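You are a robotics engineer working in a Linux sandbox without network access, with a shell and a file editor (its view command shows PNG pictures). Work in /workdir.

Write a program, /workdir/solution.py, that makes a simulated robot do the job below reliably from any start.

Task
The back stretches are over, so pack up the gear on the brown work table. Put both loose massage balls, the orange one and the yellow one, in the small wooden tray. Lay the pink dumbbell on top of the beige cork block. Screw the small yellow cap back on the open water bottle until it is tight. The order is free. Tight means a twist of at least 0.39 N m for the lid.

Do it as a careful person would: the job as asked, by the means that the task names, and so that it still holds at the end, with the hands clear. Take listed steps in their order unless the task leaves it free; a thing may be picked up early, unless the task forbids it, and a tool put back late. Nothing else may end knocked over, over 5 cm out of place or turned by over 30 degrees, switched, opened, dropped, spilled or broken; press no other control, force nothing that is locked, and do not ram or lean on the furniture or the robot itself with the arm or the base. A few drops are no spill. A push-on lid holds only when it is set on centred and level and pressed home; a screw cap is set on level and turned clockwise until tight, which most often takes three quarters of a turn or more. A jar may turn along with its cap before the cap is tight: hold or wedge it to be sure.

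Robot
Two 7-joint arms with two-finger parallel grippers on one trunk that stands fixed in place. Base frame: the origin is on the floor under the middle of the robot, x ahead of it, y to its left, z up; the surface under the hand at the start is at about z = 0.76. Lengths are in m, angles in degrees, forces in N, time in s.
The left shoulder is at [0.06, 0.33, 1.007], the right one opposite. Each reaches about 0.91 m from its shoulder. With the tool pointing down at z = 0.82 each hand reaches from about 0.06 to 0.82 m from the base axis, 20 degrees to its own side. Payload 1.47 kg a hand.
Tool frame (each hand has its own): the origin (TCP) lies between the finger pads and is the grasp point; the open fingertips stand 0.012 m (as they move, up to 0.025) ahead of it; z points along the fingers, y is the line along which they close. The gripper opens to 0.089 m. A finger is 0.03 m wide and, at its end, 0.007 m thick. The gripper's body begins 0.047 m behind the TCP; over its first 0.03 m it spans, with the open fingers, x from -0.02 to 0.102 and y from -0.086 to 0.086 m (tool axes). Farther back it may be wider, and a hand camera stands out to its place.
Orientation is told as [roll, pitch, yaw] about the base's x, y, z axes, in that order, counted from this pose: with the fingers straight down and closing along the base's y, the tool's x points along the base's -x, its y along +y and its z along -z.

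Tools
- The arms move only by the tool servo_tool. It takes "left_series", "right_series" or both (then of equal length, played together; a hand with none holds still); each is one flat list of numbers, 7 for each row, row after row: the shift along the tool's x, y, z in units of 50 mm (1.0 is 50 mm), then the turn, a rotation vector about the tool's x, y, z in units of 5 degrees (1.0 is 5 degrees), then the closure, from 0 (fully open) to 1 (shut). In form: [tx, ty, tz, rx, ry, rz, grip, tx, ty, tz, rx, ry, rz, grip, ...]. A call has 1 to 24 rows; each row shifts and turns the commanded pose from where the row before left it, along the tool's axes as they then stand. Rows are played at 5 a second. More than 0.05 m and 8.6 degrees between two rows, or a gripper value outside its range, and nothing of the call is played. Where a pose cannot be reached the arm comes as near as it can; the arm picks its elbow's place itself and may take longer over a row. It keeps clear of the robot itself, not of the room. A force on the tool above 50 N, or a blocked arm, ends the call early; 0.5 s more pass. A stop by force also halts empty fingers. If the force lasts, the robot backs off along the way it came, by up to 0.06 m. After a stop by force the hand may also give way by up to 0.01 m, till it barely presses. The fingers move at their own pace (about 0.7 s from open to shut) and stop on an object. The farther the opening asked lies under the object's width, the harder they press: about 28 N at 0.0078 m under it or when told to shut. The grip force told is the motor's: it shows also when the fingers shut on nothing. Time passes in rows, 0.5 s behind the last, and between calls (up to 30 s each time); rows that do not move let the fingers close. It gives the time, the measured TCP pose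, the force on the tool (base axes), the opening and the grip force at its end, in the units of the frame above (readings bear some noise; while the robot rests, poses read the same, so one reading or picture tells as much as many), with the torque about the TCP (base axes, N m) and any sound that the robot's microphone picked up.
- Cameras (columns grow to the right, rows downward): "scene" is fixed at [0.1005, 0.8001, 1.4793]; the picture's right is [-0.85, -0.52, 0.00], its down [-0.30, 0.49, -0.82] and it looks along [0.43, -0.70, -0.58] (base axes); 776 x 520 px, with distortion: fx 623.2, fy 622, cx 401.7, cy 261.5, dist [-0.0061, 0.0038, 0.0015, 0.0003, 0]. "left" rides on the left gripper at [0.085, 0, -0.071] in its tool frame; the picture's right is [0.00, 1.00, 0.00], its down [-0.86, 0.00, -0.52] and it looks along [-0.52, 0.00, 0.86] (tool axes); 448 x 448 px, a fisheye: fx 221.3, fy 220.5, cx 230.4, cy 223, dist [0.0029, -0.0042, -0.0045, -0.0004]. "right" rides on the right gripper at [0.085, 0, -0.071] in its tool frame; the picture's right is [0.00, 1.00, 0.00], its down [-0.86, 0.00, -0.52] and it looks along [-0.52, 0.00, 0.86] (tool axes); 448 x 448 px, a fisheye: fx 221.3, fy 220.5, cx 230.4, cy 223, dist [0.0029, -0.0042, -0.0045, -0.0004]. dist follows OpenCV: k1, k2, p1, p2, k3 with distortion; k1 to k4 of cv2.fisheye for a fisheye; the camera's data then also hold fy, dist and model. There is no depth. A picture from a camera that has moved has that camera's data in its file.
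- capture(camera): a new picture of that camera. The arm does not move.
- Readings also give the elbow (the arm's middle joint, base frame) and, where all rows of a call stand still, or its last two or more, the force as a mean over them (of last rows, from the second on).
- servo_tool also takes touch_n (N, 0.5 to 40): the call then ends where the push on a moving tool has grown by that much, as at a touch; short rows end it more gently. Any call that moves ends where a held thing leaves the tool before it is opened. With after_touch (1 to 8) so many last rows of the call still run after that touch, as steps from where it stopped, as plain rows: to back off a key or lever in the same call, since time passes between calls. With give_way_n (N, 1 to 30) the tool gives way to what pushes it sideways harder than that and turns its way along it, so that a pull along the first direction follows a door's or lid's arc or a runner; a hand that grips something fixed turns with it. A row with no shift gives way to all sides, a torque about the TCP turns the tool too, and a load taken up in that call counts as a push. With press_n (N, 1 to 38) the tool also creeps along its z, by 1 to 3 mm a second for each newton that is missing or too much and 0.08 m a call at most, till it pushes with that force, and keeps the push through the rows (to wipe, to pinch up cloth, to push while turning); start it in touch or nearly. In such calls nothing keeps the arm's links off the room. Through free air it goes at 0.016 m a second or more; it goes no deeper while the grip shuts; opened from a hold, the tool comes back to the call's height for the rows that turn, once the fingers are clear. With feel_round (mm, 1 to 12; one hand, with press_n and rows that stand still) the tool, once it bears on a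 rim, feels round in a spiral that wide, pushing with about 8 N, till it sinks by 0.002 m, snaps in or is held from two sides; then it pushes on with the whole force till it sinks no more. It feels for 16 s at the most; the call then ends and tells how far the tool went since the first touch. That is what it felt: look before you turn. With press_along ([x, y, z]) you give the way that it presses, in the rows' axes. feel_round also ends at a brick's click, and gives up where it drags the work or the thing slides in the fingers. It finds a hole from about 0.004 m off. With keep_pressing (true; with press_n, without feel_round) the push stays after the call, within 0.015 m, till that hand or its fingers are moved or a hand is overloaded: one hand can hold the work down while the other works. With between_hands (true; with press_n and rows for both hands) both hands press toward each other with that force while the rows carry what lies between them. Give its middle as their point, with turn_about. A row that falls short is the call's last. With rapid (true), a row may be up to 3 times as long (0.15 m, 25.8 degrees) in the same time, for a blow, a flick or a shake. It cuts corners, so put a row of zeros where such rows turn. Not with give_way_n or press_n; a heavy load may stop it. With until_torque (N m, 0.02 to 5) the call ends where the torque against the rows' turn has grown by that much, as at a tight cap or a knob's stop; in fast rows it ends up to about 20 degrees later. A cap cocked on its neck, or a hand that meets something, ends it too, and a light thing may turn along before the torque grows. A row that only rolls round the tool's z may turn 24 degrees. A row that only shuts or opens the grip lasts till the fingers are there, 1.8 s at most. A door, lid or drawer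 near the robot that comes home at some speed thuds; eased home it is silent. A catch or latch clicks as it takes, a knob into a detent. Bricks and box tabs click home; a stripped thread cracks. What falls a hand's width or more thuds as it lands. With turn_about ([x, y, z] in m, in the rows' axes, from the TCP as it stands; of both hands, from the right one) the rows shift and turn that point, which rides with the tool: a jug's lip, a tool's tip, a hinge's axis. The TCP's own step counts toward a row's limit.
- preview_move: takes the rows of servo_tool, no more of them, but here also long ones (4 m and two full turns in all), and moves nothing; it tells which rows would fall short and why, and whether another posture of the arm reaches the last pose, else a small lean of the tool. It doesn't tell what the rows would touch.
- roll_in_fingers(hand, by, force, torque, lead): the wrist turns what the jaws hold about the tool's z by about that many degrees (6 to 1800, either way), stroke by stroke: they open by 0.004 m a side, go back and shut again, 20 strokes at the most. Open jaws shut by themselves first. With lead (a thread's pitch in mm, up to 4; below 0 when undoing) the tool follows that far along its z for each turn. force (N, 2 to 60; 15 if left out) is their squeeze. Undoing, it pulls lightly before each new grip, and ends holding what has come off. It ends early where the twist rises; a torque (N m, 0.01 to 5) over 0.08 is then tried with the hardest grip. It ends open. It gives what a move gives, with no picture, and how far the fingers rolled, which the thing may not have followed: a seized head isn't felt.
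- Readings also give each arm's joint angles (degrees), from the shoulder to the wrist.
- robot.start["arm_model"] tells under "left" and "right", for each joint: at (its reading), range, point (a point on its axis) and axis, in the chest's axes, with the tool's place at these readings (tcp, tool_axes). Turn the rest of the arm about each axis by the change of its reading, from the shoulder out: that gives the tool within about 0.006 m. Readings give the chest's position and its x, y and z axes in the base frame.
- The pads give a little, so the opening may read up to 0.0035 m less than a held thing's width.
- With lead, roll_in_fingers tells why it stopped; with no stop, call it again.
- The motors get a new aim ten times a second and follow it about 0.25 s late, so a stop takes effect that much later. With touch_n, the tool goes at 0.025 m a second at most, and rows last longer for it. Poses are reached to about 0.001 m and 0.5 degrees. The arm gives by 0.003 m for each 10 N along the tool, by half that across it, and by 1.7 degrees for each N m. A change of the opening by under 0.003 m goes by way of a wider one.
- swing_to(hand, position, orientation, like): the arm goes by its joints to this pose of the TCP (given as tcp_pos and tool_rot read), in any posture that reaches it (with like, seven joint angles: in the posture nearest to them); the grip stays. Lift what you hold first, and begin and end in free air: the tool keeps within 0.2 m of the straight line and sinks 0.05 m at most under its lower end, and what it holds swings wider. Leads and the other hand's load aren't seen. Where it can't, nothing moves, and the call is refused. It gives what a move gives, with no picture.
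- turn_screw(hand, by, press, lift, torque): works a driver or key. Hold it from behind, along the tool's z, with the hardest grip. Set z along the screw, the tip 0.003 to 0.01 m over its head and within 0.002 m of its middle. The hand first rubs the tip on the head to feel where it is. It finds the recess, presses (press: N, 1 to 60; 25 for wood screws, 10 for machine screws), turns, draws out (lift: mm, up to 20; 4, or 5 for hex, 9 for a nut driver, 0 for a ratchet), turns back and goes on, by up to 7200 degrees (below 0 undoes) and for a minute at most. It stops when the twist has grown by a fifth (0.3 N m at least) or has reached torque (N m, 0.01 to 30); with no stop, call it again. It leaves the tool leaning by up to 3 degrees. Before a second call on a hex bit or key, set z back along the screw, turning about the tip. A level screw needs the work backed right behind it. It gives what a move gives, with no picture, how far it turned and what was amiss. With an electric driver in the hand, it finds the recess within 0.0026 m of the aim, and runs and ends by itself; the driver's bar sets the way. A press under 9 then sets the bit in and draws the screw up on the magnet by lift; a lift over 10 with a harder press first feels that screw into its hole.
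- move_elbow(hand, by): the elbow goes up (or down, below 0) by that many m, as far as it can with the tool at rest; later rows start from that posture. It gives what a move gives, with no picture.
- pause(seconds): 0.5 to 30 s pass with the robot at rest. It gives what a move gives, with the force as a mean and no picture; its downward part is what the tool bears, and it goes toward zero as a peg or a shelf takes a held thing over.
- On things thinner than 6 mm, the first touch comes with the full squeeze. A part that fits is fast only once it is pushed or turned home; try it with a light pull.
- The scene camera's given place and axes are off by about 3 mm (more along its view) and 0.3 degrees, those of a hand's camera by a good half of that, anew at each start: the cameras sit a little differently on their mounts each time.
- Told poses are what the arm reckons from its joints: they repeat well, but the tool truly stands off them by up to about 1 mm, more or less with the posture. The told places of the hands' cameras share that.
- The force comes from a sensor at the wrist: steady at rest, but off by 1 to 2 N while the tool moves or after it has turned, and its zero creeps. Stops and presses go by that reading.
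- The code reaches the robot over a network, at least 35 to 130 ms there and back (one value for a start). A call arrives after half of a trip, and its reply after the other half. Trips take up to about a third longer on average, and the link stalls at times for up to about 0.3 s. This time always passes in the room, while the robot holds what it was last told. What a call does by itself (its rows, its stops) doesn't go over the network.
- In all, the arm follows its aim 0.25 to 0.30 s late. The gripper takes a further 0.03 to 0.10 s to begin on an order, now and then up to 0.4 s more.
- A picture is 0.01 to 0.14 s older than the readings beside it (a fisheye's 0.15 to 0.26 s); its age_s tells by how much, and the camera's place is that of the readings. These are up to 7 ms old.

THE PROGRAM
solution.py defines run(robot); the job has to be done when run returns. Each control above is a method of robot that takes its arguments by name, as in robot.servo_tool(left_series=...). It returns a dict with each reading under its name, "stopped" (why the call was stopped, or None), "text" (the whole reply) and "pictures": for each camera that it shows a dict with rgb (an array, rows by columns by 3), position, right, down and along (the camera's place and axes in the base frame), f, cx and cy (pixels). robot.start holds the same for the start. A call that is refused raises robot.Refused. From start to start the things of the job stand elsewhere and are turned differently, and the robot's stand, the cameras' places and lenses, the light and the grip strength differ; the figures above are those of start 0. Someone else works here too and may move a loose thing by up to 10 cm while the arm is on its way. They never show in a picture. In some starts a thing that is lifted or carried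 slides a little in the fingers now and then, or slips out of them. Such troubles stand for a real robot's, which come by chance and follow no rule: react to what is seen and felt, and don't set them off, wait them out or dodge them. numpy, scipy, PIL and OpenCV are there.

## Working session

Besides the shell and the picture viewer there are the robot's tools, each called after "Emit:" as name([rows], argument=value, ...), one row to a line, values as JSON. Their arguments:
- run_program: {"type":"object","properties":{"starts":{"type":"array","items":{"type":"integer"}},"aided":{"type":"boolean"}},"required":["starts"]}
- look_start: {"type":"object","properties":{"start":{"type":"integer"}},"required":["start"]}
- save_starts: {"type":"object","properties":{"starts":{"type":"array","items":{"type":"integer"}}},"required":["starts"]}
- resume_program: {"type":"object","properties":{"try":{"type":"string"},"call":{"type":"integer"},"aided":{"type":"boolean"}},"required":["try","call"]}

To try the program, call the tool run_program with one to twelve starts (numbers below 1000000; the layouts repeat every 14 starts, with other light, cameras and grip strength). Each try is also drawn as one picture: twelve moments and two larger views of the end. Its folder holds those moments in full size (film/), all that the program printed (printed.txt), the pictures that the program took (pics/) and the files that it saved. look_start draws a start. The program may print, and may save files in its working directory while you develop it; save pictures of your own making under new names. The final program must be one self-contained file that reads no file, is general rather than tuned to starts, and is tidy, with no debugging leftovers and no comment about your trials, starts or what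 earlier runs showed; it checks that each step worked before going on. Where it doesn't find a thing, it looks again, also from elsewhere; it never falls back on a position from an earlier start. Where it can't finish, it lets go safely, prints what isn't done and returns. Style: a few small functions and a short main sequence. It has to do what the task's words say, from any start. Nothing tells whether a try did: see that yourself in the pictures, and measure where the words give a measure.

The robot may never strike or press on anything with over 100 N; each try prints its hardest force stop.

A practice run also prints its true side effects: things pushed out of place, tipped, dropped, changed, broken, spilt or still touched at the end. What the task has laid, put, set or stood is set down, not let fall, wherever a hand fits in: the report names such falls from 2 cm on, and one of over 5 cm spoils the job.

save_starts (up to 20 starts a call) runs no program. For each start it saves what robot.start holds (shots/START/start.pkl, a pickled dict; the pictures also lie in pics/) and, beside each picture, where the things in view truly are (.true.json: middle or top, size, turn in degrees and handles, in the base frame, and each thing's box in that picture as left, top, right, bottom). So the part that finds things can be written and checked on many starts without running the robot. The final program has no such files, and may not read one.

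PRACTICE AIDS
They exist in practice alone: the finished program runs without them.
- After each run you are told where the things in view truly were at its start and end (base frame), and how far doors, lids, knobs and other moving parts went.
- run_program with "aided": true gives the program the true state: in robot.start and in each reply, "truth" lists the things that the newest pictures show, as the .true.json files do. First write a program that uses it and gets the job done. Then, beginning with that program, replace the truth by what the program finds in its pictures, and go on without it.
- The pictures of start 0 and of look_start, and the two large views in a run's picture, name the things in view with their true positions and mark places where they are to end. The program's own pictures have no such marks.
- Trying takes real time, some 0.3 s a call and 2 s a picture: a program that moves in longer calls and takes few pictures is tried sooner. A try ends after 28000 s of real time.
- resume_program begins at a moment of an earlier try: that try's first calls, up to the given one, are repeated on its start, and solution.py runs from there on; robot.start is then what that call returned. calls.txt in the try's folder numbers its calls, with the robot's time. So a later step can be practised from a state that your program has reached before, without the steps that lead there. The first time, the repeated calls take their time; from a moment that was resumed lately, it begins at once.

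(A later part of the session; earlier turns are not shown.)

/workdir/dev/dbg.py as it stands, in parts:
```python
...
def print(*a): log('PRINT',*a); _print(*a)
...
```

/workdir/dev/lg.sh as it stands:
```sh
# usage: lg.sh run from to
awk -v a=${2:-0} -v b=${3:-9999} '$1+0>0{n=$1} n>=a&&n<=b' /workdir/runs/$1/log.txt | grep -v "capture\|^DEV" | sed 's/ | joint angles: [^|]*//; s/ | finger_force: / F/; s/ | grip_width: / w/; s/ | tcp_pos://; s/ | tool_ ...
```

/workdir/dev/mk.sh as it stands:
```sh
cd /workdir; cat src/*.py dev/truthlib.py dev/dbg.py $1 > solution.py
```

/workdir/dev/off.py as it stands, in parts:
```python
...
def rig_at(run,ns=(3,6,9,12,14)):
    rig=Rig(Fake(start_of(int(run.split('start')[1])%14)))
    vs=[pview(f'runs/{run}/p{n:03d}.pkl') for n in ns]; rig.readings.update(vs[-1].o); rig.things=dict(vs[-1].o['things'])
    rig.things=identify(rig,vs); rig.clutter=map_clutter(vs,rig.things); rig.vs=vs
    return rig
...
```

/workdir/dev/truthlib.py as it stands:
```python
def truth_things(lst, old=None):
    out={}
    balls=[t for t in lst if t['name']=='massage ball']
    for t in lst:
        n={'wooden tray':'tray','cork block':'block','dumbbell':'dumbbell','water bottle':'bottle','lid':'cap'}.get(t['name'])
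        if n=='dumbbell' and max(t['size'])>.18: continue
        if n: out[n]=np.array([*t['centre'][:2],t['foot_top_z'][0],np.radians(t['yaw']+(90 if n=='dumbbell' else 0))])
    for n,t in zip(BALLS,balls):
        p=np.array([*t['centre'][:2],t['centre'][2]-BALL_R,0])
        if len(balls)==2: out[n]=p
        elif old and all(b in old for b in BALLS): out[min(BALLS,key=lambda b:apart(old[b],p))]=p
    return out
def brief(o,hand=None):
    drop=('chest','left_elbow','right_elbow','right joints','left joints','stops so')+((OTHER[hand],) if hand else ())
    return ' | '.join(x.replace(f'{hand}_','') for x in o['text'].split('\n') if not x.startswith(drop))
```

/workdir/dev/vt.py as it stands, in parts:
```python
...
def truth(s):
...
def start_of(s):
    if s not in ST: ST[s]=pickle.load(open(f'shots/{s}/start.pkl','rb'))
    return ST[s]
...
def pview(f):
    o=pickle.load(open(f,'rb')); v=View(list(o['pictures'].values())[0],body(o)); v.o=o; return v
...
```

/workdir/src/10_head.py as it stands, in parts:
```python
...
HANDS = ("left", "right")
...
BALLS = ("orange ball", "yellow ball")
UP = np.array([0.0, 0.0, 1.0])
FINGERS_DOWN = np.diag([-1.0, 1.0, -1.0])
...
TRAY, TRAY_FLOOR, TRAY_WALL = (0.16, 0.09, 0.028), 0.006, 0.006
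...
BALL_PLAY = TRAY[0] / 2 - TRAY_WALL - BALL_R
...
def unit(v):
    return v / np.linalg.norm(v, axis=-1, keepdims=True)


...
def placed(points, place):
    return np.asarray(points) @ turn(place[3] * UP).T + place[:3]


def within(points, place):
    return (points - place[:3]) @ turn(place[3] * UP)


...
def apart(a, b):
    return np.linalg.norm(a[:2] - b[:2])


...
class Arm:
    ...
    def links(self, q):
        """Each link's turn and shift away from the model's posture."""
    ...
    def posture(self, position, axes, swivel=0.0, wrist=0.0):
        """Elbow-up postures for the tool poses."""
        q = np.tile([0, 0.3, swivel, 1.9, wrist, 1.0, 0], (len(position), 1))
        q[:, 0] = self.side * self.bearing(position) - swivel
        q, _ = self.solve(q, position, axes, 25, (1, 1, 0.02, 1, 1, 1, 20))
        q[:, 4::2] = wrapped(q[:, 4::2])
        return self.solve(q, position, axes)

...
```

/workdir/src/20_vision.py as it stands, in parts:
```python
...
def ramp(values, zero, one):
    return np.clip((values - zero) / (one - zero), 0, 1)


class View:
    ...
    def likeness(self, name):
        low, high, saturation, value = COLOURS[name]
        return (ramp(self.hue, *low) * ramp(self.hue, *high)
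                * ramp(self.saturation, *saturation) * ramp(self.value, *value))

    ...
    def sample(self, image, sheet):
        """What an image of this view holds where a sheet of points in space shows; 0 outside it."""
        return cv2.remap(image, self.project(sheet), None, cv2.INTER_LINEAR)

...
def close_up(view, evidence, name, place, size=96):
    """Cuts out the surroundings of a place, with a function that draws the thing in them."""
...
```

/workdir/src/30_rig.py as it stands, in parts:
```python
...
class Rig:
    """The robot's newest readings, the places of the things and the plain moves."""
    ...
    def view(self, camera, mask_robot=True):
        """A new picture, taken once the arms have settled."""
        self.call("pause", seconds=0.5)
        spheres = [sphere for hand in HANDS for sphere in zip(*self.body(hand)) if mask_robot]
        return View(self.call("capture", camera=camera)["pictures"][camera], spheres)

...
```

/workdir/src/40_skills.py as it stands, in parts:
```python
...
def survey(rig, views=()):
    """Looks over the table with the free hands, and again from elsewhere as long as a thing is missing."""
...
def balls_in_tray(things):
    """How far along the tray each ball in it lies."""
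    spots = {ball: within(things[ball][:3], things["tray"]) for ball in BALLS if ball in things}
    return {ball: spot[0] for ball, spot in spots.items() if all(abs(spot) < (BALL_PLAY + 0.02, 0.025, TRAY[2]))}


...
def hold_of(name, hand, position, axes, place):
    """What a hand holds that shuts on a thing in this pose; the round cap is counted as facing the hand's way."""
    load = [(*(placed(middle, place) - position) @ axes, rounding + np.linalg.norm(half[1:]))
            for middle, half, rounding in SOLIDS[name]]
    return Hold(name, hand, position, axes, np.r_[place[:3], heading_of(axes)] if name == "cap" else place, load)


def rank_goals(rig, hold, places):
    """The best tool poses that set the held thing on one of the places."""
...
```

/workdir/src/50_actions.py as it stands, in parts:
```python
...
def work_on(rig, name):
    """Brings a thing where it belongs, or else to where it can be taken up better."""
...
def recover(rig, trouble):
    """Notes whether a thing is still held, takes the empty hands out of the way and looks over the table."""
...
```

```bash
cd /workdir && for s in 142 149; do echo == $s; sh dev/lg.sh 025_start$s | grep -B7 -A1 PRINT.Look | cut -c1-190; sh dev/lg.sh 025_start$s | grep "FIND dumb\|FIND block"; done; grep -h "FIND bottle" runs/025_start*/log.txt; grep -n "FIT block" runs/025_*/log.txt | cut -c10-; ls runs/024_start151/ ; ls runs/024_start151/pics | wc -l; head -c 600 runs/024_start151/calls.txt
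```

```text
== 142
91 sv left 2 @162.3 [0.3991,-0.1076,0.8851] [-178.0,87.8,-80.6] f [2.5,-2.5,-3.5] t [-0.41,-0.09,-0.41] w0.0888 F0.2
92 sv left 4 @163.7 [0.3894,-0.0388,0.8827] [-177.9,87.9,-80.4] f [2.6,-2.6,-3.1] t [-0.34,-0.08,-0.42] w0.0888 F0.1
93 swing_to left 0 @165.8 [0.4021,0.0836,1.0166] [63.9,51.2,147.6] f [1.5,-2.8,-4.0] t [-0.31,0.19,-0.39] w0.0888 F0.1
94 swing_to left 0 @167.8 [0.4201,0.3999,1.1598] [0.1,25.6,168.6] f [2.6,-3.2,-3.9] t [0.48,0.09,0.09] w0.0888 F0.0
95 sv left 2 @169.9 [0.4201,0.4,1.1598] [0.0,25.5,168.5] f [2.5,-3.4,-3.9] t [0.5,0.08,0.09] w0.0548 F0.0
96 swing_to left 0 @171.9 [0.5174,0.0582,0.8595] [-0.1,0.0,161.1] f [1.6,-3.4,-4.0] t [0.58,0.24,-0.08] w0.0548 F0.0
 FIT dumbbell [0.5022 0.0887 0.76 3.1912] 0.33 err [-108.8 2.7 0. ] 19.8
PRINT Looking again,since the dumbbell is not where it was.
104 swing_to left 0 @179.0 [0.4198,0.4005,1.1604] [-0.1,25.7,168.3] f [2.4,-3.2,-3.8] t [0.48,0.07,0.09] w0.0548 F0.1
 FIND dumbbell [0.5174 0.0584 0.76 2.8125] 0.85 err [1.4 2.4 0. ] 0.1
 FIND block [0.6221 0.2612 0.76 2.6386] 0.93 err [2.1 2.2 0. ] 0.2
 FIND dumbbell [0.6095 0.0861 0.76 2.8324] 0.86 err [-1.5 0.1 0. ] -0.7
 FIND block [0.6224 0.2631 0.76 2.6398] 1.52 err [2.4 4.1 0. ] 0.2
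 FIND dumbbell [0.6175 0.257 0.836 2.6438] 1.51 err [1.5 2. 0. ] 0.5
 FIND block [0.6225 0.2627 0.76 2.6383] 1.35 err [2.5 3.7 0. ] 0.2
== 149
98 swing_to left 0 @184.1 [0.6194,0.1221,0.8597] [-0.1,0.0,74.8] f [-3.4,1.7,-2.2] t [-0.26,-0.54,0.01] w0.0543 F0.1
 FIT dumbbell [0.6176 0.1168 0.76 1.3099] 0.83 err [ 1.6 -4.2 0. ] 0.0
101 sv left {'touch_n': 4} 2 @187.4 [0.6171,0.1173,0.8254] [0.0,0.0,74.8] f [0.0,-0.3,0.2] t [0.05,0.01,0.0] w0.0543 F0.1
 FIT dumbbell [0.6173 0.1169 0.76 1.3113] 0.83 err [ 1.3 -4.1 0. ] 0.1
104 sv left {'touch_n': 4} 2 @190.8 [0.6176,0.1169,0.7894] [0.0,0.0,75.3] f [-0.2,-0.1,0.0] t [0.02,-0.02,-0.01] w0.0543 F0.1
105 sv left 2 @192.2 [0.6164,0.1173,0.7898] [0.7,-0.1,75.3] f [-2.8,1.5,1.0] t [-0.08,0.28,-0.04] w0.0283 F27.9
106 sv left 14 @195.2 [0.5312,0.2421,0.9091] [0.1,-0.1,89.5] f [-1.4,0.9,0.0] t [-0.09,-0.22,0.02] w0.0 F21.3| row 11 (left hand): the held thing left the tool
PRINT Looking again,since the left hand did not arrive: row 11 (left hand): the held thing left the tool
112 sv left 2 @200.5 [0.5329,0.2415,0.9098] [0.0,0.0,89.4] f [-0.6,0.0,-0.7] t [-0.01,-0.1,-0.01] w0.0081 F0.0
--
 FIT block [0.3935 0.3023 0.76 1.6669] 0.8 err [-0.5 -1.7 0. ] -0.5
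141 sv left 4 @243.1 [0.3911,0.3021,0.9101] [0.3,0.1,95.9] f [-0.3,0.1,-10.3] t [-0.07,-0.04,0.01] w0.0283 F27.8
142 sv left {'touch_n': 10} 3 @245.8 [0.3901,0.3025,0.8685] [0.5,0.1,95.5] f [-0.2,0.2,-9.1] t [-0.07,0.0,-0.06] w0.0283 F27.9| row 3 (left hand): TOUCH
143 sv left 2 @247.1 [0.3915,0.3023,0.8685] [0.5,0.1,95.5] f [-0.2,0.0,0.1] t [0.0,-0.03,-0.01] w0.0372 F0.0
144 sv left 4 @248.5 [0.3899,0.3025,0.9387] [0.5,0.1,95.5] f [-0.6,0.0,-0.4] t [0.01,-0.08,-0.01] w0.0372 F0.1
 FIT dumbbell [0.3931 0.3034 0.836 1.6601] 0.86 err [ 3.1 -2.6 0. ] 0.1
 FIT block [0.3839 0.3 0.76 1.8076] 0.57 err [-10.1 -4. 0. ] 7.6
PRINT Looking again,since the block is not where it was.
152 swing_to left 0 @255.7 [0.4195,0.3998,1.1605] [0.0,25.8,168.4] f [-1.1,0.0,-1.2] t [-0.04,-0.22,0.01] w0.0372 F0.1
 FIND dumbbell [0.6193 0.1229 0.76 1.3062] 0.83 err [3.3 1.9 0. ] -0.2
 FIND block [0.3951 0.3078 0.76 1.7046] 0.82 err [1.1 3.8 0. ] 1.7
 FIND dumbbell [0.5945 0.1591 0.76 1.3922] 0.84 err [ 1.5 -1.9 0. ] -0.2
 FIND block [0.396 0.3041 0.76 1.6905] 1.52 err [2. 0.1 0. ] 0.9
 FIND dumbbell [0.3935 0.3038 0.836 1.6575] 1.48 err [ 3.5 -2.2 0. ] -0.0
 FIND block [0.3932 0.3033 0.76 1.6965] 1.31 err [-0.8 -0.7 0. ] 1.2
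 FIND dumbbell [0.3947 0.3058 0.836 1.6585] 1.45 err [ 4.7 -0.2 0. ] 0.0
 FIND block [0.3959 0.309 0.76 1.6971] 1.28 err [1.9 5. 0. ] 1.2
  FIND bottle [ 0.4011 -0.1137  0.76    0.    ] 0.43 err [0.1 1.3 0. ] 0.0
  FIND bottle [0.4159 0.0278 0.76   0.    ] 0.48 err [-0.1  1.8  0. ] 0.0
  FIND bottle [ 0.4106 -0.2603  0.76    0.    ] 0.26 err [ 5.6 -2.3  0. ] 0.0
  FIND bottle [ 0.9741 -0.4891  0.76    0.    ] 0.29 err [ 569.1 -231.1    0. ] 0.0
  FIND bottle [ 0.9736 -0.4918  0.76    0.    ] 0.28 err [ 568.6 -233.8    0. ] 0.0
  FIND bottle [ 0.4143 -0.2632  0.76    0.    ] 0.27 err [ 9.3 -5.2  0. ] 0.0
  FIND bottle [ 0.9738 -0.4897  0.76    0.    ] 0.27 err [ 568.8 -231.7    0. ] 0.0
  FIND bottle [ 0.4091 -0.259   0.76    0.    ] 0.27 err [ 4.1 -1.   0. ] 0.0
  FIND bottle [ 0.4116 -0.2602  0.76    0.    ] 0.29 err [ 6.6 -2.2  0. ] 0.0
  FIND bottle [ 0.4089 -0.2586  0.76    0.    ] 0.31 err [ 3.9 -0.6  0. ] 0.0
  FIND bottle [0.5301 0.0742 0.76   0.    ] 0.32 err [-2.9 -3.8  0. ] -0.0
  FIND bottle [ 0.4523 -0.1596  0.76    0.    ] 0.55 err [1.3 0.4 0. ] 0.0
  FIND bottle [ 0.5911 -0.3403  0.76    0.    ] 0.4 err [0.1 0.7 0. ] -0.0
start142/log.txt:159:  FIT block [0.6163 0.2564 0.76   2.6355] 0.8 err [-3.7 -2.6  0. ] 0.0
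start142/log.txt:166:  FIT block [0.6187 0.2611 0.76   2.6387] 0.7 err [-1.3  2.1  0. ] 0.2
start145/log.txt:129:  FIT block [0.5675 0.3913 0.76   2.424 ] 0.71 err [3.5 3.3 0. ] -2.1
start145/log.txt:136:  FIT block [0.5646 0.3885 0.76   2.4624] 0.82 err [0.6 0.5 0. ] 0.1
start146/log.txt:286:  FIT block [0.4937 0.3062 0.76   2.2252] 0.79 err [4.7 0.2 0. ] -0.5
start146/log.txt:293:  FIT block [0.4895 0.3032 0.76   2.2324] 0.61 err [ 0.5 -2.8  0. ] -0.1
start147/log.txt:128:  FIT block [0.463  0.2958 0.76   2.265 ] 0.83 err [2.  1.8 0. ] -0.2
start147/log.txt:135:  FIT block [0.4612 0.2944 0.76   2.276 ] 0.68 err [0.2 0.4 0. ] 0.4
start149/log.txt:167:  FIT block [0.3935 0.3023 0.76   1.6669] 0.8 err [-0.5 -1.7  0. ] -0.5
start149/log.txt:174:  FIT block [0.3839 0.3    0.76   1.8076] 0.57 err [-10.1  -4.    0. ] 7.6
start151/log.txt:174:  FIT block [ 0.5237  0.0988  0.76   -0.192 ] 0.82 err [0.7 0.8 0. ] 0.0
start151/log.txt:181:  FIT block [ 0.5236  0.0997  0.76   -0.1981] 0.69 err [0.6 1.7 0. ] -0.3
calls.txt
film
film.png
pics
printed.txt
solution.py
220
1 3.9 s swing_to
2 4.9 s pause
3 5.0 s capture
4 7.0 s swing_to
5 8.1 s pause
6 8.1 s capture
7 12.1 s swing_to
8 13.1 s pause
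9 13.2 s capture
10 15.2 s swing_to
11 16.2 s pause
12 16.3 s capture
13 17.4 s pause
14 17.4 s capture
15 24.0 s servo_tool
16 25.8 s swing_to
17 27.5 s swing_to
18 28.6 s pause
19 28.6 s capture
20 32.1 s servo_tool
21 34.1 s servo_tool
22 35.1 s servo_tool
23 36.6 s servo_tool
24 37.7 s pause
25 37.7 s capture
26 39.7 s swing_to
27 42.1 s swing_to
28 46.8 s servo_tool
29 49.6 s swing_to
30 50.7 s pause
31 50.8 s capture
32 53.0 s servo_tool
33 54.0 s pause
34 54.1 s
```

View /workdir/runs/024_start151/film.png

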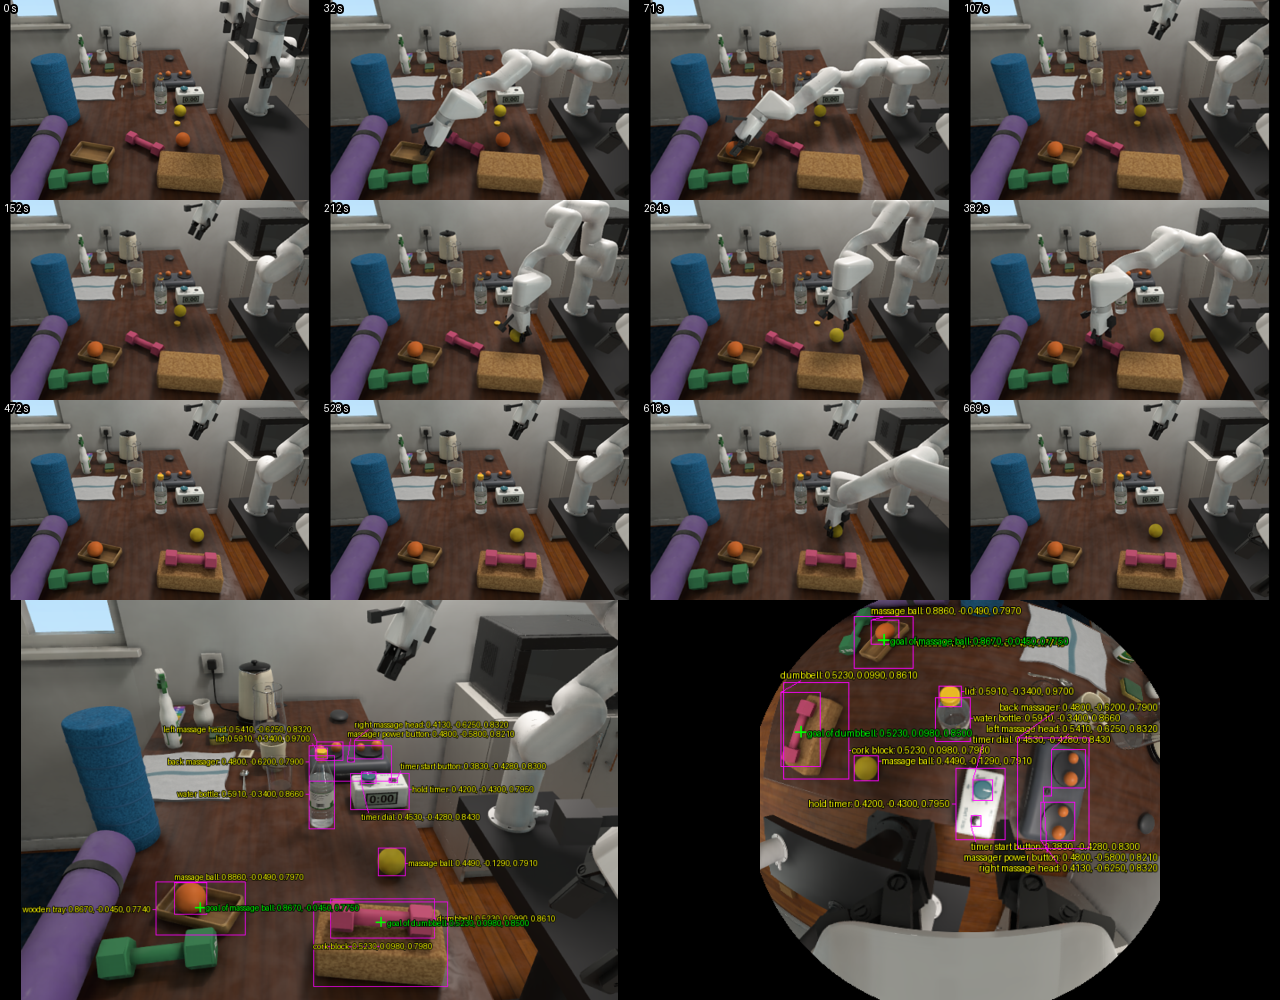

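```bash
cd /workdir && cat > dev/x.py <<'EOF'
_ts=tray_slots; OFF=[0]
def tray_slots(rig,hand,name):
    tray=rig.things['tray']; near=np.sign(within(rig.arms[hand].shoulder,tray))
    first=[a for b,a in balls_in_tray(rig.things).items() if b!=name]
    s=(-np.sign(first[0])*(BALL_PLAY-0.001),0) if first else (-near[0]*OFF[0],0)
    return [(np.r_[placed([*s,TRAY_FLOOR],tray),tray[3]],0)]
def run(robot):
    rig=Rig(robot); survey(rig); t=rig.things['tray']
    OFF[0]=0.0 if t[0]<0.625 else 0.008 if t[0]<0.66 else 0.015
    for b in BALLS:
        try: work_on(rig,b)
        except Trouble as e: recover(rig,e)
        rig.view('scene'); print(OFF,[within(TRUTH[x][:3],TRUTH['tray'])*1000 for x in BALLS])
EOF
sh dev/mk.sh dev/x.py; cat dev/vt.py dev/ov2.py dev/sv.py dev/off.py
```

```text
import sys; sys.path.insert(0,'dev')
for f in ('src/10_head.py','src/20_vision.py','dev/truthlib.py'): exec(open(f).read())
from mont import mont
import pickle,json,time
np.set_printoptions(suppress=True,linewidth=200,precision=2)
def truth(s):
    T={}
    for k in (s%14,s%14+14,s%14+28):
        if k<40:
            for c in ('scene','left','right'):
                l=json.load(open(f'shots/{k}/pics/000_{c}.true.json'))['things']; l=[t for t in l if not(t['name']=='dumbbell' and t['size'][1]>.18)]
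                for n,p in truth_things(l).items(): T.setdefault(n,p)
    if s%14==13: T['cap']=np.array([.57,-.17,.76,0])
    if s%14==3: T['cap']=np.array([.52,-.22,.76,0])
    return T
ST={}
def start_of(s):
    if s not in ST: ST[s]=pickle.load(open(f'shots/{s}/start.pkl','rb'))
    return ST[s]
ARMS={h:Arm(start_of(0),h) for h in HANDS}
def body(o): return [x for h in HANDS if h+'_joint angles' in o for m,r in [ARMS[h].spheres(np.radians([o[h+'_joint angles']]),o[h+'_grip_width'])] for x in zip(m[0],r)]
def pview(f):
    o=pickle.load(open(f,'rb')); v=View(list(o['pictures'].values())[0],body(o)); v.o=o; return v
def views_of(s):
    st=start_of(s); V=[View(c,body(st)) for c in st['pictures'].values()]
    if s in (3,6,9,11,13,16): V+=[pview(f'runs/009_start{s}/p00{k}.pkl') for k in (3,4)]
    return V
def overlay(v,name,things,place,size=200):
    c,w,draw=close_up(v,v.evidence(name,things),name,place,size)[:3]
    rgb=np.dstack(close_up(v,v.camera['rgb'],name,place,size)[:3]).copy()
    e=(np.dstack([c,c*w,w*.4+c*w*.6])*255).astype(np.uint8)
    cs=cv2.findContours((draw(place)>.5).astype(np.uint8),cv2.RETR_LIST,cv2.CHAIN_APPROX_NONE)[0]
    for i in (rgb,e): cv2.drawContours(i,cs,-1,(0,255,0),1)
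    return np.vstack([rgb,e])
ORDER=['orange ball','yellow ball','dumbbell','block','tray','bottle','cap']
if __name__=='__main__':
  R={n:[] for n in ORDER}
  for s in range(40):
    T=truth(s); t=time.time(); V=views_of(s); th={}
    for n in ORDER:
        r=sorted([fit(n,V,th,g) for g in guesses(n,V,th,TABLE)],key=lambda x:-x[1])
        p,q=r[0]; th[n]=p; e=apart(p,T[n])*1000; a=np.degrees((p[3]-T[n][3]+np.pi/2)%np.pi-np.pi/2) if n in OBLONG else 0
        R[n].append((e,abs(a),q,max([x[1] for x in r if apart(x[0],p)>.03]+[0])))
        if e>9: print(s,n,R[n][-1],p)
  for n,v in R.items(): print(n,*[np.percentile(np.array(v)[:,i],[0,10,50,90,100]) for i in range(4)])
  print(time.time()-t)
# usage: ov2.py run/pNNN:name[:n] ...
exec(open('dev/off.py').read())
ims=[];names=[]
for a in sys.argv[1:]:
    f,n,*r=a.split(':'); n={'o':'orange ball','y':'yellow ball'}.get(n,n)
    v=pview(f'runs/{f}.pkl'); o=v.o
    if r: v=View(v.camera,[])
    th=dict(o['things']); p,m=fit(n,[v],th,o['T'].get(n,th.get(n)))
    ims.append(np.hstack([cv2.resize(v.camera['rgb'],(400,400)),overlay(v,n,th,p)])); names.append(f'{a} {m:.2f}')
mont(ims,3,'dev/m.png',1,names)
# survey matches: true vs best false
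exec(open('dev/off.py').read())
for run in sys.argv[1:]:
    vs=[pview(f) for f in sorted(glob.glob(f'{run}/p*.pkl'))[:5]]; T=truth(int(run.split('start')[1])%14)
    things={}; out=''
    for name in SEEN:
        feet=[TABLE]+[TABLE+BLOCK[2]]*(name in BELONGS)
        c=[fit(name,vs,things,g) for foot in feet for g in guesses(name,vs,things,foot)]
        t=vs[-1].o['T'].get(name,T.get(name))
        if t is None: t=max(c,key=lambda x:x[1])[0]
        good=[x for x in c if np.linalg.norm(x[0][:3]-t[:3])<.02]; bad=[x[1] for x in c if np.linalg.norm(x[0][:3]-t[:3])>=.02]
        g=max(good,key=lambda x:x[1]) if good else (t,0); things[name]=g[0]
        out+=f' {name[:3]} {g[1]:.2f}/{max(bad+[0]):.2f}({apart(g[0],t)*1000:.0f})'
    print(run[5:],out,flush=True)
import sys,glob; sys.path.insert(0,'dev')
for f in sorted(glob.glob('src/*.py'))+['dev/truthlib.py']: exec(compile(open(f).read(),f,'exec'))
exec('from mont'+open('dev/vt.py').read().split("if __name__")[0].split('from mont')[1])
class Fake:
    class Refused(Exception): pass
    def __init__(s,st): s.start=st
def rig_of(s):
    rig=Rig(Fake(start_of(s))); rig.things=truth(s)
    for h in HANDS: rig.readings[h+'_joint angles']=np.degrees(lookout(rig.arms[h])[0])
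    return rig
def body(o): return [x for h in HANDS if h+'_joint angles' in o for m,r in [ARMS[h].spheres(np.radians([o[h+'_joint angles']]),o[h+'_grip_width'],o.get('loads',{}).get(h,()))] for x in zip(m[0],r)]
def rig_at(run,ns=(3,6,9,12,14)):
    rig=Rig(Fake(start_of(int(run.split('start')[1])%14)))
    vs=[pview(f'runs/{run}/p{n:03d}.pkl') for n in ns]; rig.readings.update(vs[-1].o); rig.things=dict(vs[-1].o['things'])
    rig.things=identify(rig,vs); rig.clutter=map_clutter(vs,rig.things); rig.vs=vs
    return rig
def show_clutter(rig,f='dev/m.png'):
    h=(rig.clutter<0).sum(2); im=cv2.applyColorMap(np.uint8(h*12),cv2.COLORMAP_JET)
    for n,p in rig.things.items(): im[distance_to(n,p,GRID[:,:,1])<0]=255
    im=cv2.resize(im[::-1,::-1],None,fx=6,fy=6,interpolation=0)
    if f: cv2.imwrite(f,im)
    return im
```

Emit:
run_program(starts=[8,10,7], aided=true)

```text
start 8: the program ran to its end; ended at 98 s after 68 calls; force stops 0; side effects: massage ball is still touched; picture: runs/026_start8/film.png
truly, at the start (base frame, m): massage ball middle [0.424, -0.197, 0.791], turned -10.0 degrees; wooden tray middle [0.619, -0.009, 0.774], turned -115.0 degrees; massage ball middle [0.858, -0.173, 0.791], turned 114.0 degrees; dumbbell middle [0.816, 0.272, 0.785], turned 122.0 degrees; cork block middle [0.552, 0.303, 0.798], turned -173.0 degrees; water bottle middle [0.403, 0.017, 0.866], turned -39.0 degrees; lid middle [0.52, -0.22, 0.766], turned -90.0 degrees; timer dial middle [0.453, -0.428, 0.843], turned to 0.0 degrees (shut 0.0, open 240.0); timer start button middle [0.383, -0.428, 0.83], slid to -0.0 (shut 0.0, open 0.002)
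truly, at the end (base frame, m): massage ball middle [0.619, -0.01, 0.797], turned 25.0 degrees; wooden tray middle [0.619, -0.009, 0.774], turned -115.0 degrees; massage ball middle [0.636, 0.025, 0.85], turned 176.0 degrees; dumbbell middle [0.816, 0.272, 0.785], turned 122.0 degrees; cork block middle [0.552, 0.303, 0.798], turned -173.0 degrees; water bottle middle [0.403, 0.017, 0.866], turned -39.0 degrees; lid middle [0.52, -0.22, 0.766], turned -90.0 degrees; dumbbell middle [0.92, 0.08, 0.792], turned -87.0 degrees
truly, parts that move: timer dial turns from 0 (shut) to 240 (open) degrees: 0 at the start, 0 to 0 on the way, 0 at the end; timer start button slides from 0 (shut) to 2 (open) mm: -0 at the start, -0 to -0 on the way, -0 at the end; left massage head turns from 0 (shut) to 360 (open) degrees: -0 at the start, -0 to -0 on the way, -0 at the end; massager power button slides from 0 (shut) to 2 (open) mm: -0 at the start, -0 to -0 on the way, -0 at the end; right massage head turns from 0 (shut) to 360 (open) degrees: 0 at the start, 0 to 0 on the way, 0 at the end
[0.0] [array([0. , 0. , 5.5]), array([ 47.6287, 285.917 ,  -0.5   ])]
Looking again, since the yellow ball does not come to rest where it should.
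[0.0] [array([0.9063, 0.4226, 5.5   ]), array([-37.999 ,   1.0382,  58.5   ])]

start 10: the program ran to its end; ended at 142 s after 85 calls; force stops 0; side effects: massage ball is still touched; picture: runs/026_start10/film.png
truly, at the start (base frame, m): massage ball middle [0.443, -0.231, 0.791], turned 159.0 degrees; wooden tray middle [0.629, -0.044, 0.774], turned -99.0 degrees; massage ball middle [0.835, -0.288, 0.791], turned 42.0 degrees; dumbbell middle [0.788, 0.261, 0.785], turned -103.0 degrees; cork block middle [0.456, 0.152, 0.798], turned -12.0 degrees; water bottle middle [0.637, -0.253, 0.866], turned 89.0 degrees; timer dial middle [0.453, -0.428, 0.843], turned to 0.0 degrees (shut 0.0, open 240.0); timer start button middle [0.383, -0.428, 0.83], slid to -0.0 (shut 0.0, open 0.002); hold timer middle [0.42, -0.43, 0.795], turned 180.0 degrees; lid middle [0.52, -0.22, 0.766], turned -90.0 degrees
truly, at the end (base frame, m): massage ball middle [0.628, -0.049, 0.797], turned 165.0 degrees; wooden tray middle [0.629, -0.044, 0.774], turned -99.0 degrees; massage ball middle [0.635, -0.006, 0.851], turned 77.0 degrees; dumbbell middle [0.788, 0.261, 0.785], turned -103.0 degrees; cork block middle [0.456, 0.152, 0.798], turned -12.0 degrees; water bottle middle [0.637, -0.253, 0.866], turned 89.0 degrees; lid middle [0.52, -0.22, 0.766], turned -90.0 degrees; dumbbell middle [0.92, 0.08, 0.792], turned -87.0 degrees
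truly, parts that move: timer dial turns from 0 (shut) to 240 (open) degrees: 0 at the start, 0 to 0 on the way, 0 at the end; timer start button slides from 0 (shut) to 2 (open) mm: -0 at the start, -0 to -0 on the way, -0 at the end; massager power button slides from 0 (shut) to 2 (open) mm: -0 at the start, -0 to -0 on the way, -0 at the end; right massage head turns from 0 (shut) to 360 (open) degrees: 0 at the start, 0 to 0 on the way, 0 at the end; left massage head turns from 0 (shut) to 360 (open) degrees: -0 at the start, -0 to -0 on the way, -0 at the end
[0.008] [array([ 5.0949, -0.2055,  5.5   ]), array([208.7705, 241.6338,  -0.5   ])]
Looking again, since the yellow ball does not come to rest where it should.
[0.008] [array([ 5.0949, -0.2055,  5.5   ]), array([-38.4708,  -0.0184,  59.5   ])]

start 7: the program ran to its end; ended at 100 s after 68 calls; force stops 0; side effects: massage ball is still touched; picture: runs/026_start7/film.png
truly, at the start (base frame, m): massage ball middle [0.43, -0.176, 0.791], turned -65.0 degrees; wooden tray middle [0.735, -0.047, 0.774], turned -21.0 degrees; massage ball middle [0.787, -0.374, 0.791], turned 27.0 degrees; dumbbell middle [0.688, 0.244, 0.785], turned 24.0 degrees; cork block middle [0.461, 0.294, 0.798], turned 130.0 degrees; water bottle middle [0.533, 0.078, 0.866], turned -174.0 degrees; timer start button middle [0.383, -0.428, 0.83], slid to -0.0 (shut 0.0, open 0.002); timer dial middle [0.453, -0.428, 0.843], turned to 0.0 degrees (shut 0.0, open 240.0); lid middle [0.52, -0.22, 0.766], turned -90.0 degrees; hold timer middle [0.42, -0.43, 0.795], turned 180.0 degrees
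truly, at the end (base frame, m): massage ball middle [0.753, -0.052, 0.797], turned -71.0 degrees; wooden tray middle [0.737, -0.046, 0.774], turned -20.0 degrees; massage ball middle [0.701, -0.032, 0.854], turned 8.0 degrees; dumbbell middle [0.688, 0.244, 0.785], turned 24.0 degrees; cork block middle [0.461, 0.294, 0.798], turned 130.0 degrees; water bottle middle [0.533, 0.078, 0.866], turned -174.0 degrees; dumbbell middle [0.92, 0.08, 0.792], turned -87.0 degrees; lid middle [0.52, -0.22, 0.766], turned -90.0 degrees; rolled exercise mat middle [1.087, 0.1, 0.816], turned -90.0 degrees
truly, parts that move: timer start button slides from 0 (shut) to 2 (open) mm: -0 at the start, -0 to -0 on the way, -0 at the end; timer dial turns from 0 (shut) to 240 (open) degrees: 0 at the start, 0 to 0 on the way, 0 at the end; massager power button slides from 0 (shut) to 2 (open) mm: -0 at the start, -0 to -0 on the way, -0 at the end; right massage head turns from 0 (shut) to 360 (open) degrees: 0 at the start, 0 to 0 on the way, 0 at the end; left massage head turns from 0 (shut) to 360 (open) degrees: -0 at the start, -0 to -0 on the way, -0 at the end
[0.015] [array([15.8055,  0.4318,  5.5   ]), array([ 159.1672, -291.1182,   -0.5   ])]
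Looking again, since the yellow ball does not come to rest where it should.
[0.015] [array([17.0872, -0.1658,  5.5   ]), array([-38.6172,   0.843 ,  62.5   ])]
```

```bash
cd /workdir && python3 - <<'EOF'
s=open('dev/vt.py').read()
s=s.replace("rgb=np.dstack(close_up(v,v.camera['rgb'],name,place,size)[:3]).copy()","rgb=np.dstack([close_up(v,v.camera['rgb'][...,[k,k]].copy(),name,place,size)[0] for k in range(3)]).copy()")
open('dev/vt.py','w').write(s)
EOF
cat > dev/t.py <<'EOF'
exec(open('dev/off.py').read())
rig=rig_at('025_start151')
for tr in ([0.867,-0.045,.76,np.radians(158)],[0.873,-0.041,.76,np.radians(161)],[0.863,-0.048,.76,np.radians(157)]):
  rig.things['tray']=tray=np.array(tr)
  for hand in HANDS:
    hold=hold_of('orange ball',hand,rig.things['orange ball'][:3],FINGERS_DOWN,rig.things['orange ball'])
    for p,c in tray_slots(rig,hand,'orange ball'):
        g=rank_goals(rig,hold,[(p,c)]); print(hand,within(p[:3],tray)*1000,round(apart(p,rig.arms[hand].shoulder),3),[(round(x.cost,1),np.degrees(np.arccos(-x.axes[2,2])).round(),np.degrees(x.posture[0]).round()) for x in g[:1]])
print(start_of(0)['arm_model']['right']['range'])
arm=rig.arms['right']
for q4 in range(10,50,4):
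    q=np.radians([[0,60,0,q4,0,60,0]]); t,s=arm.links(q); print(q4,np.linalg.norm(t[0,3]@arm.points[5]+s[0,3]-arm.shoulder).round(4))
EOF
timeout 300 python3 dev/t.py; timeout 200 python3 dev/ov2.py 025_start146/p003:bottle 025_start146/p006:bottle 025_start146/p009:bottle 025_start146/p012:bottle 025_start146/p014:bottle 025_start147/p006:bottle 025_start147/p012:bottle 025_start147/p014:bottle 025_start147/p003:bottle
```

```text
left [-37.5   0.    6. ] 0.927 []
left [-31.5  -3.    6. ] 0.921 []
left [-25.5  -6.    6. ] 0.915 []
right [-37.5   0.    6. ] 0.884 []
right [-31.5   3.    6. ] 0.878 [(np.float64(5.1), np.float64(56.0), array([ 17.,  79.,   2.,  36.,  54.,  18., -42.]))]
right [-25.5   6.    6. ] 0.871 [(np.float64(4.9), np.float64(54.0), array([ 16.,  78.,   2.,  38.,  53.,  20., -66.]))]
left [-37.5   0.    6. ] 0.931 []
left [-31.5  -3.    6. ] 0.925 []
left [-25.5  -6.    6. ] 0.919 []
right [-37.5   0.    6. ] 0.893 []
right [-31.5   3.    6. ] 0.886 []
right [-25.5   6.    6. ] 0.879 []
left [-37.5  -0.    6. ] 0.925 []
left [-31.5  -3.    6. ] 0.919 []
left [-25.5  -6.    6. ] 0.913 []
right [-37.5  -0.    6. ] 0.879 [(np.float64(4.2), np.float64(56.0), array([ 17.,  80.,   2.,  35.,  52.,  17., -40.]))]
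right [-31.5   3.    6. ] 0.873 [(np.float64(4.0), np.float64(54.0), array([ 16.,  79.,   2.,  37.,  52.,  19., -64.]))]
right [-25.5   6.    6. ] 0.866 [(np.float64(4.6), np.float64(42.0), array([ 18.,  78.,   0.,  36.,   7.,  24., -10.]))]
[[-175.0, 175.0], [-116.0, 118.0], [-175.0, 175.0], [-3.0, 181.0], [-175.0, 175.0], [-95.0, 178.0], [-175.0, 175.0]]
10 0.6447
14 0.6469
18 0.6482
22 0.6488
26 0.6486
30 0.6476
34 0.6458
38 0.6433
42 0.6399
46 0.6358
```

View /workdir/dev/m.png

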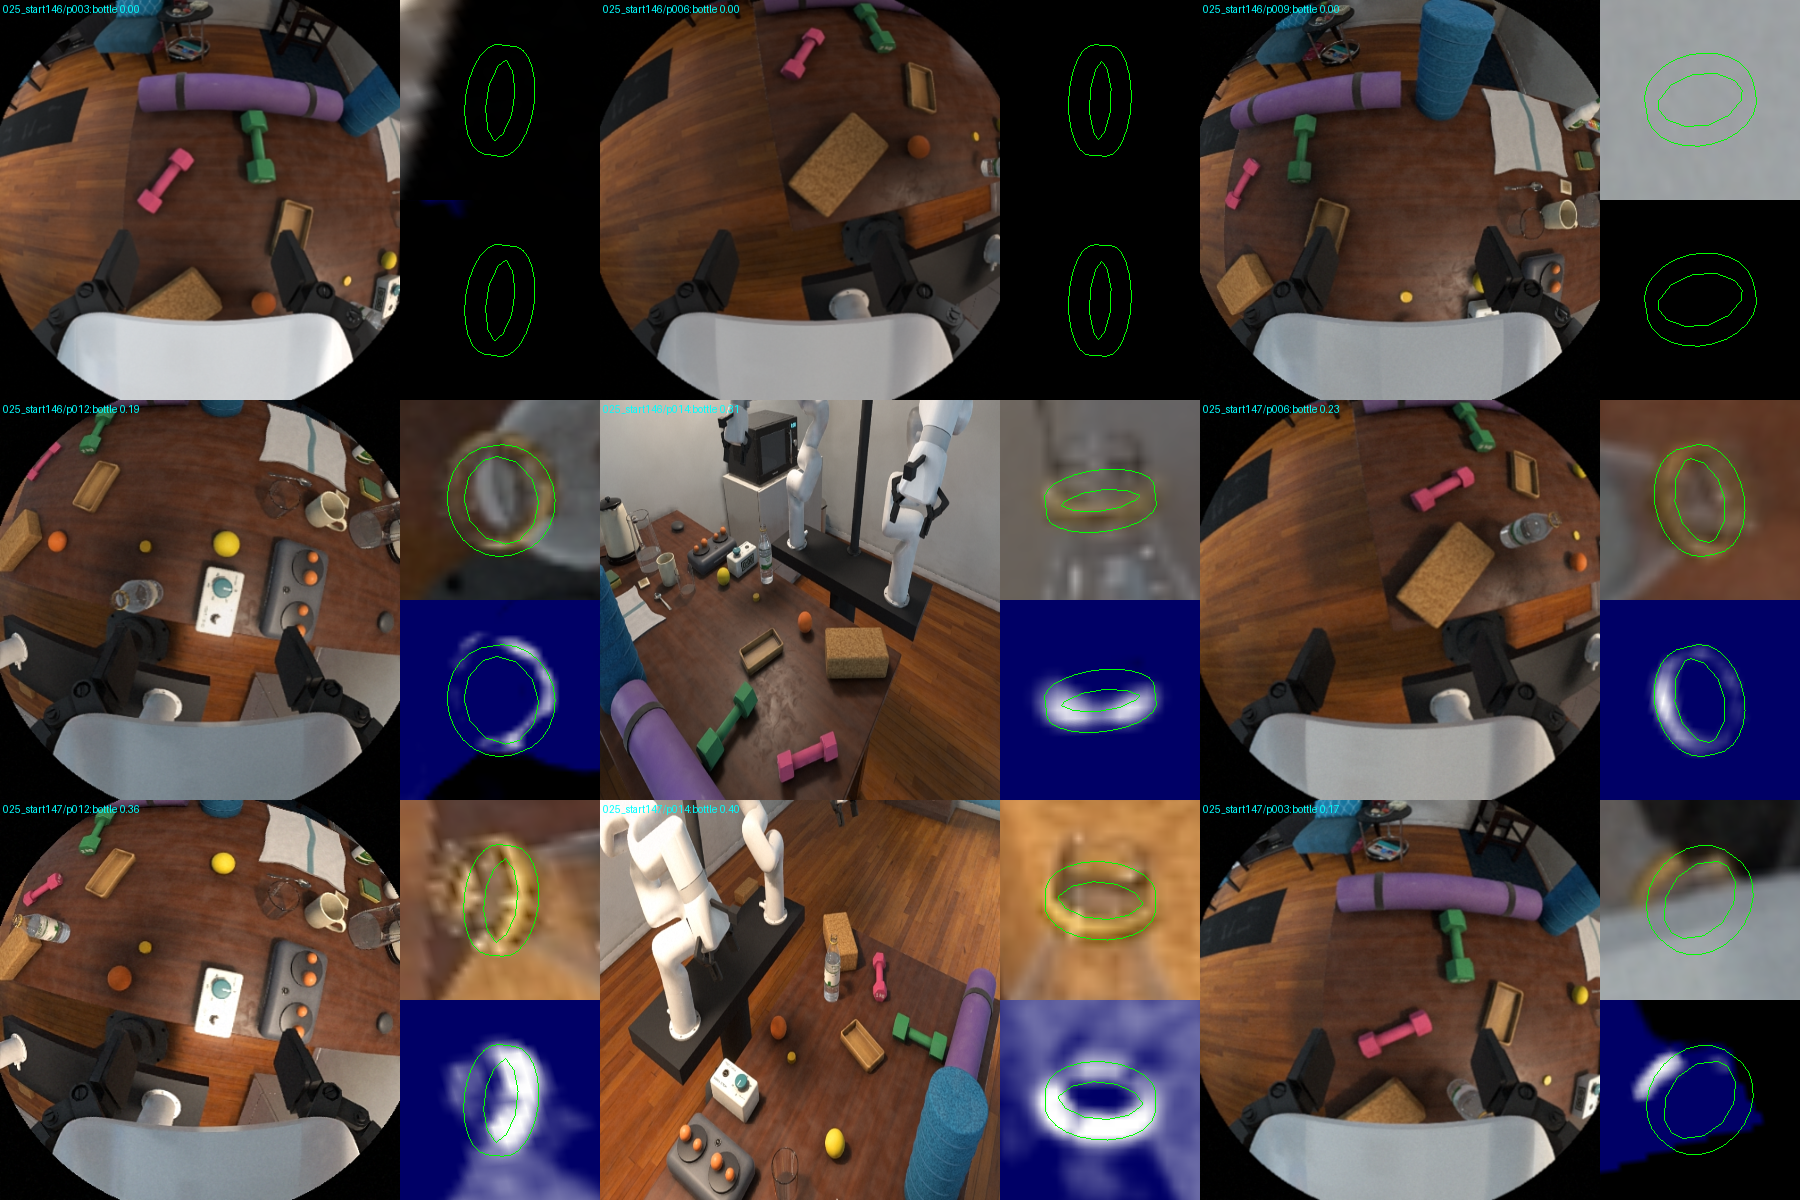

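```bash
cd /workdir && cat > dev/t.py <<'EOF'
exec(open('dev/off.py').read())
ims=[]
for f in ['025_start146/p014','025_start146/p012','025_start147/p014','025_start147/p006','025_start147/p012','025_start151/p014','025_start151/p012','025_start149/p014','025_start149/p012','025_start142/p014','025_start145/p014','025_start145/p006','023_start30/p124']:
    v=pview(f'runs/{f}.pkl'); b=truth(int(f.split('start')[1].split('/')[0])%14)['bottle'][:3]
    side=unit(np.cross(b-v.position,UP)); fr=unit((v.position-b)*[1,1,0])
    z,x=np.mgrid[0.23:-0.02:-0.001,-0.06:0.06:0.001]
    sheet=b+z[...,None]*UP+x[...,None]*side+np.sqrt(np.maximum(0.031**2-x**2,0))[...,None]*fr
    rgb=v.sample(v.camera['rgb'],sheet); 
    green=ramp(v.hue,60,80)*ramp(v.hue,180,165)*ramp(v.saturation,0.05,0.2)
    e=np.uint8(255*np.dstack([v.sample(v.likeness('label'),sheet),v.sample(np.float32(green),sheet),v.sample(v.ground,sheet)]))
    for h in (0.05,0.1,0.15): rgb[int((0.23-h)*1000),:12]=(0,255,255)
    ims.append(np.vstack([rgb,e]))
cv2.imwrite('dev/m.png',np.hstack(ims)[...,::-1])
EOF
timeout 300 python3 dev/t.py
```

```text
(no output)
```

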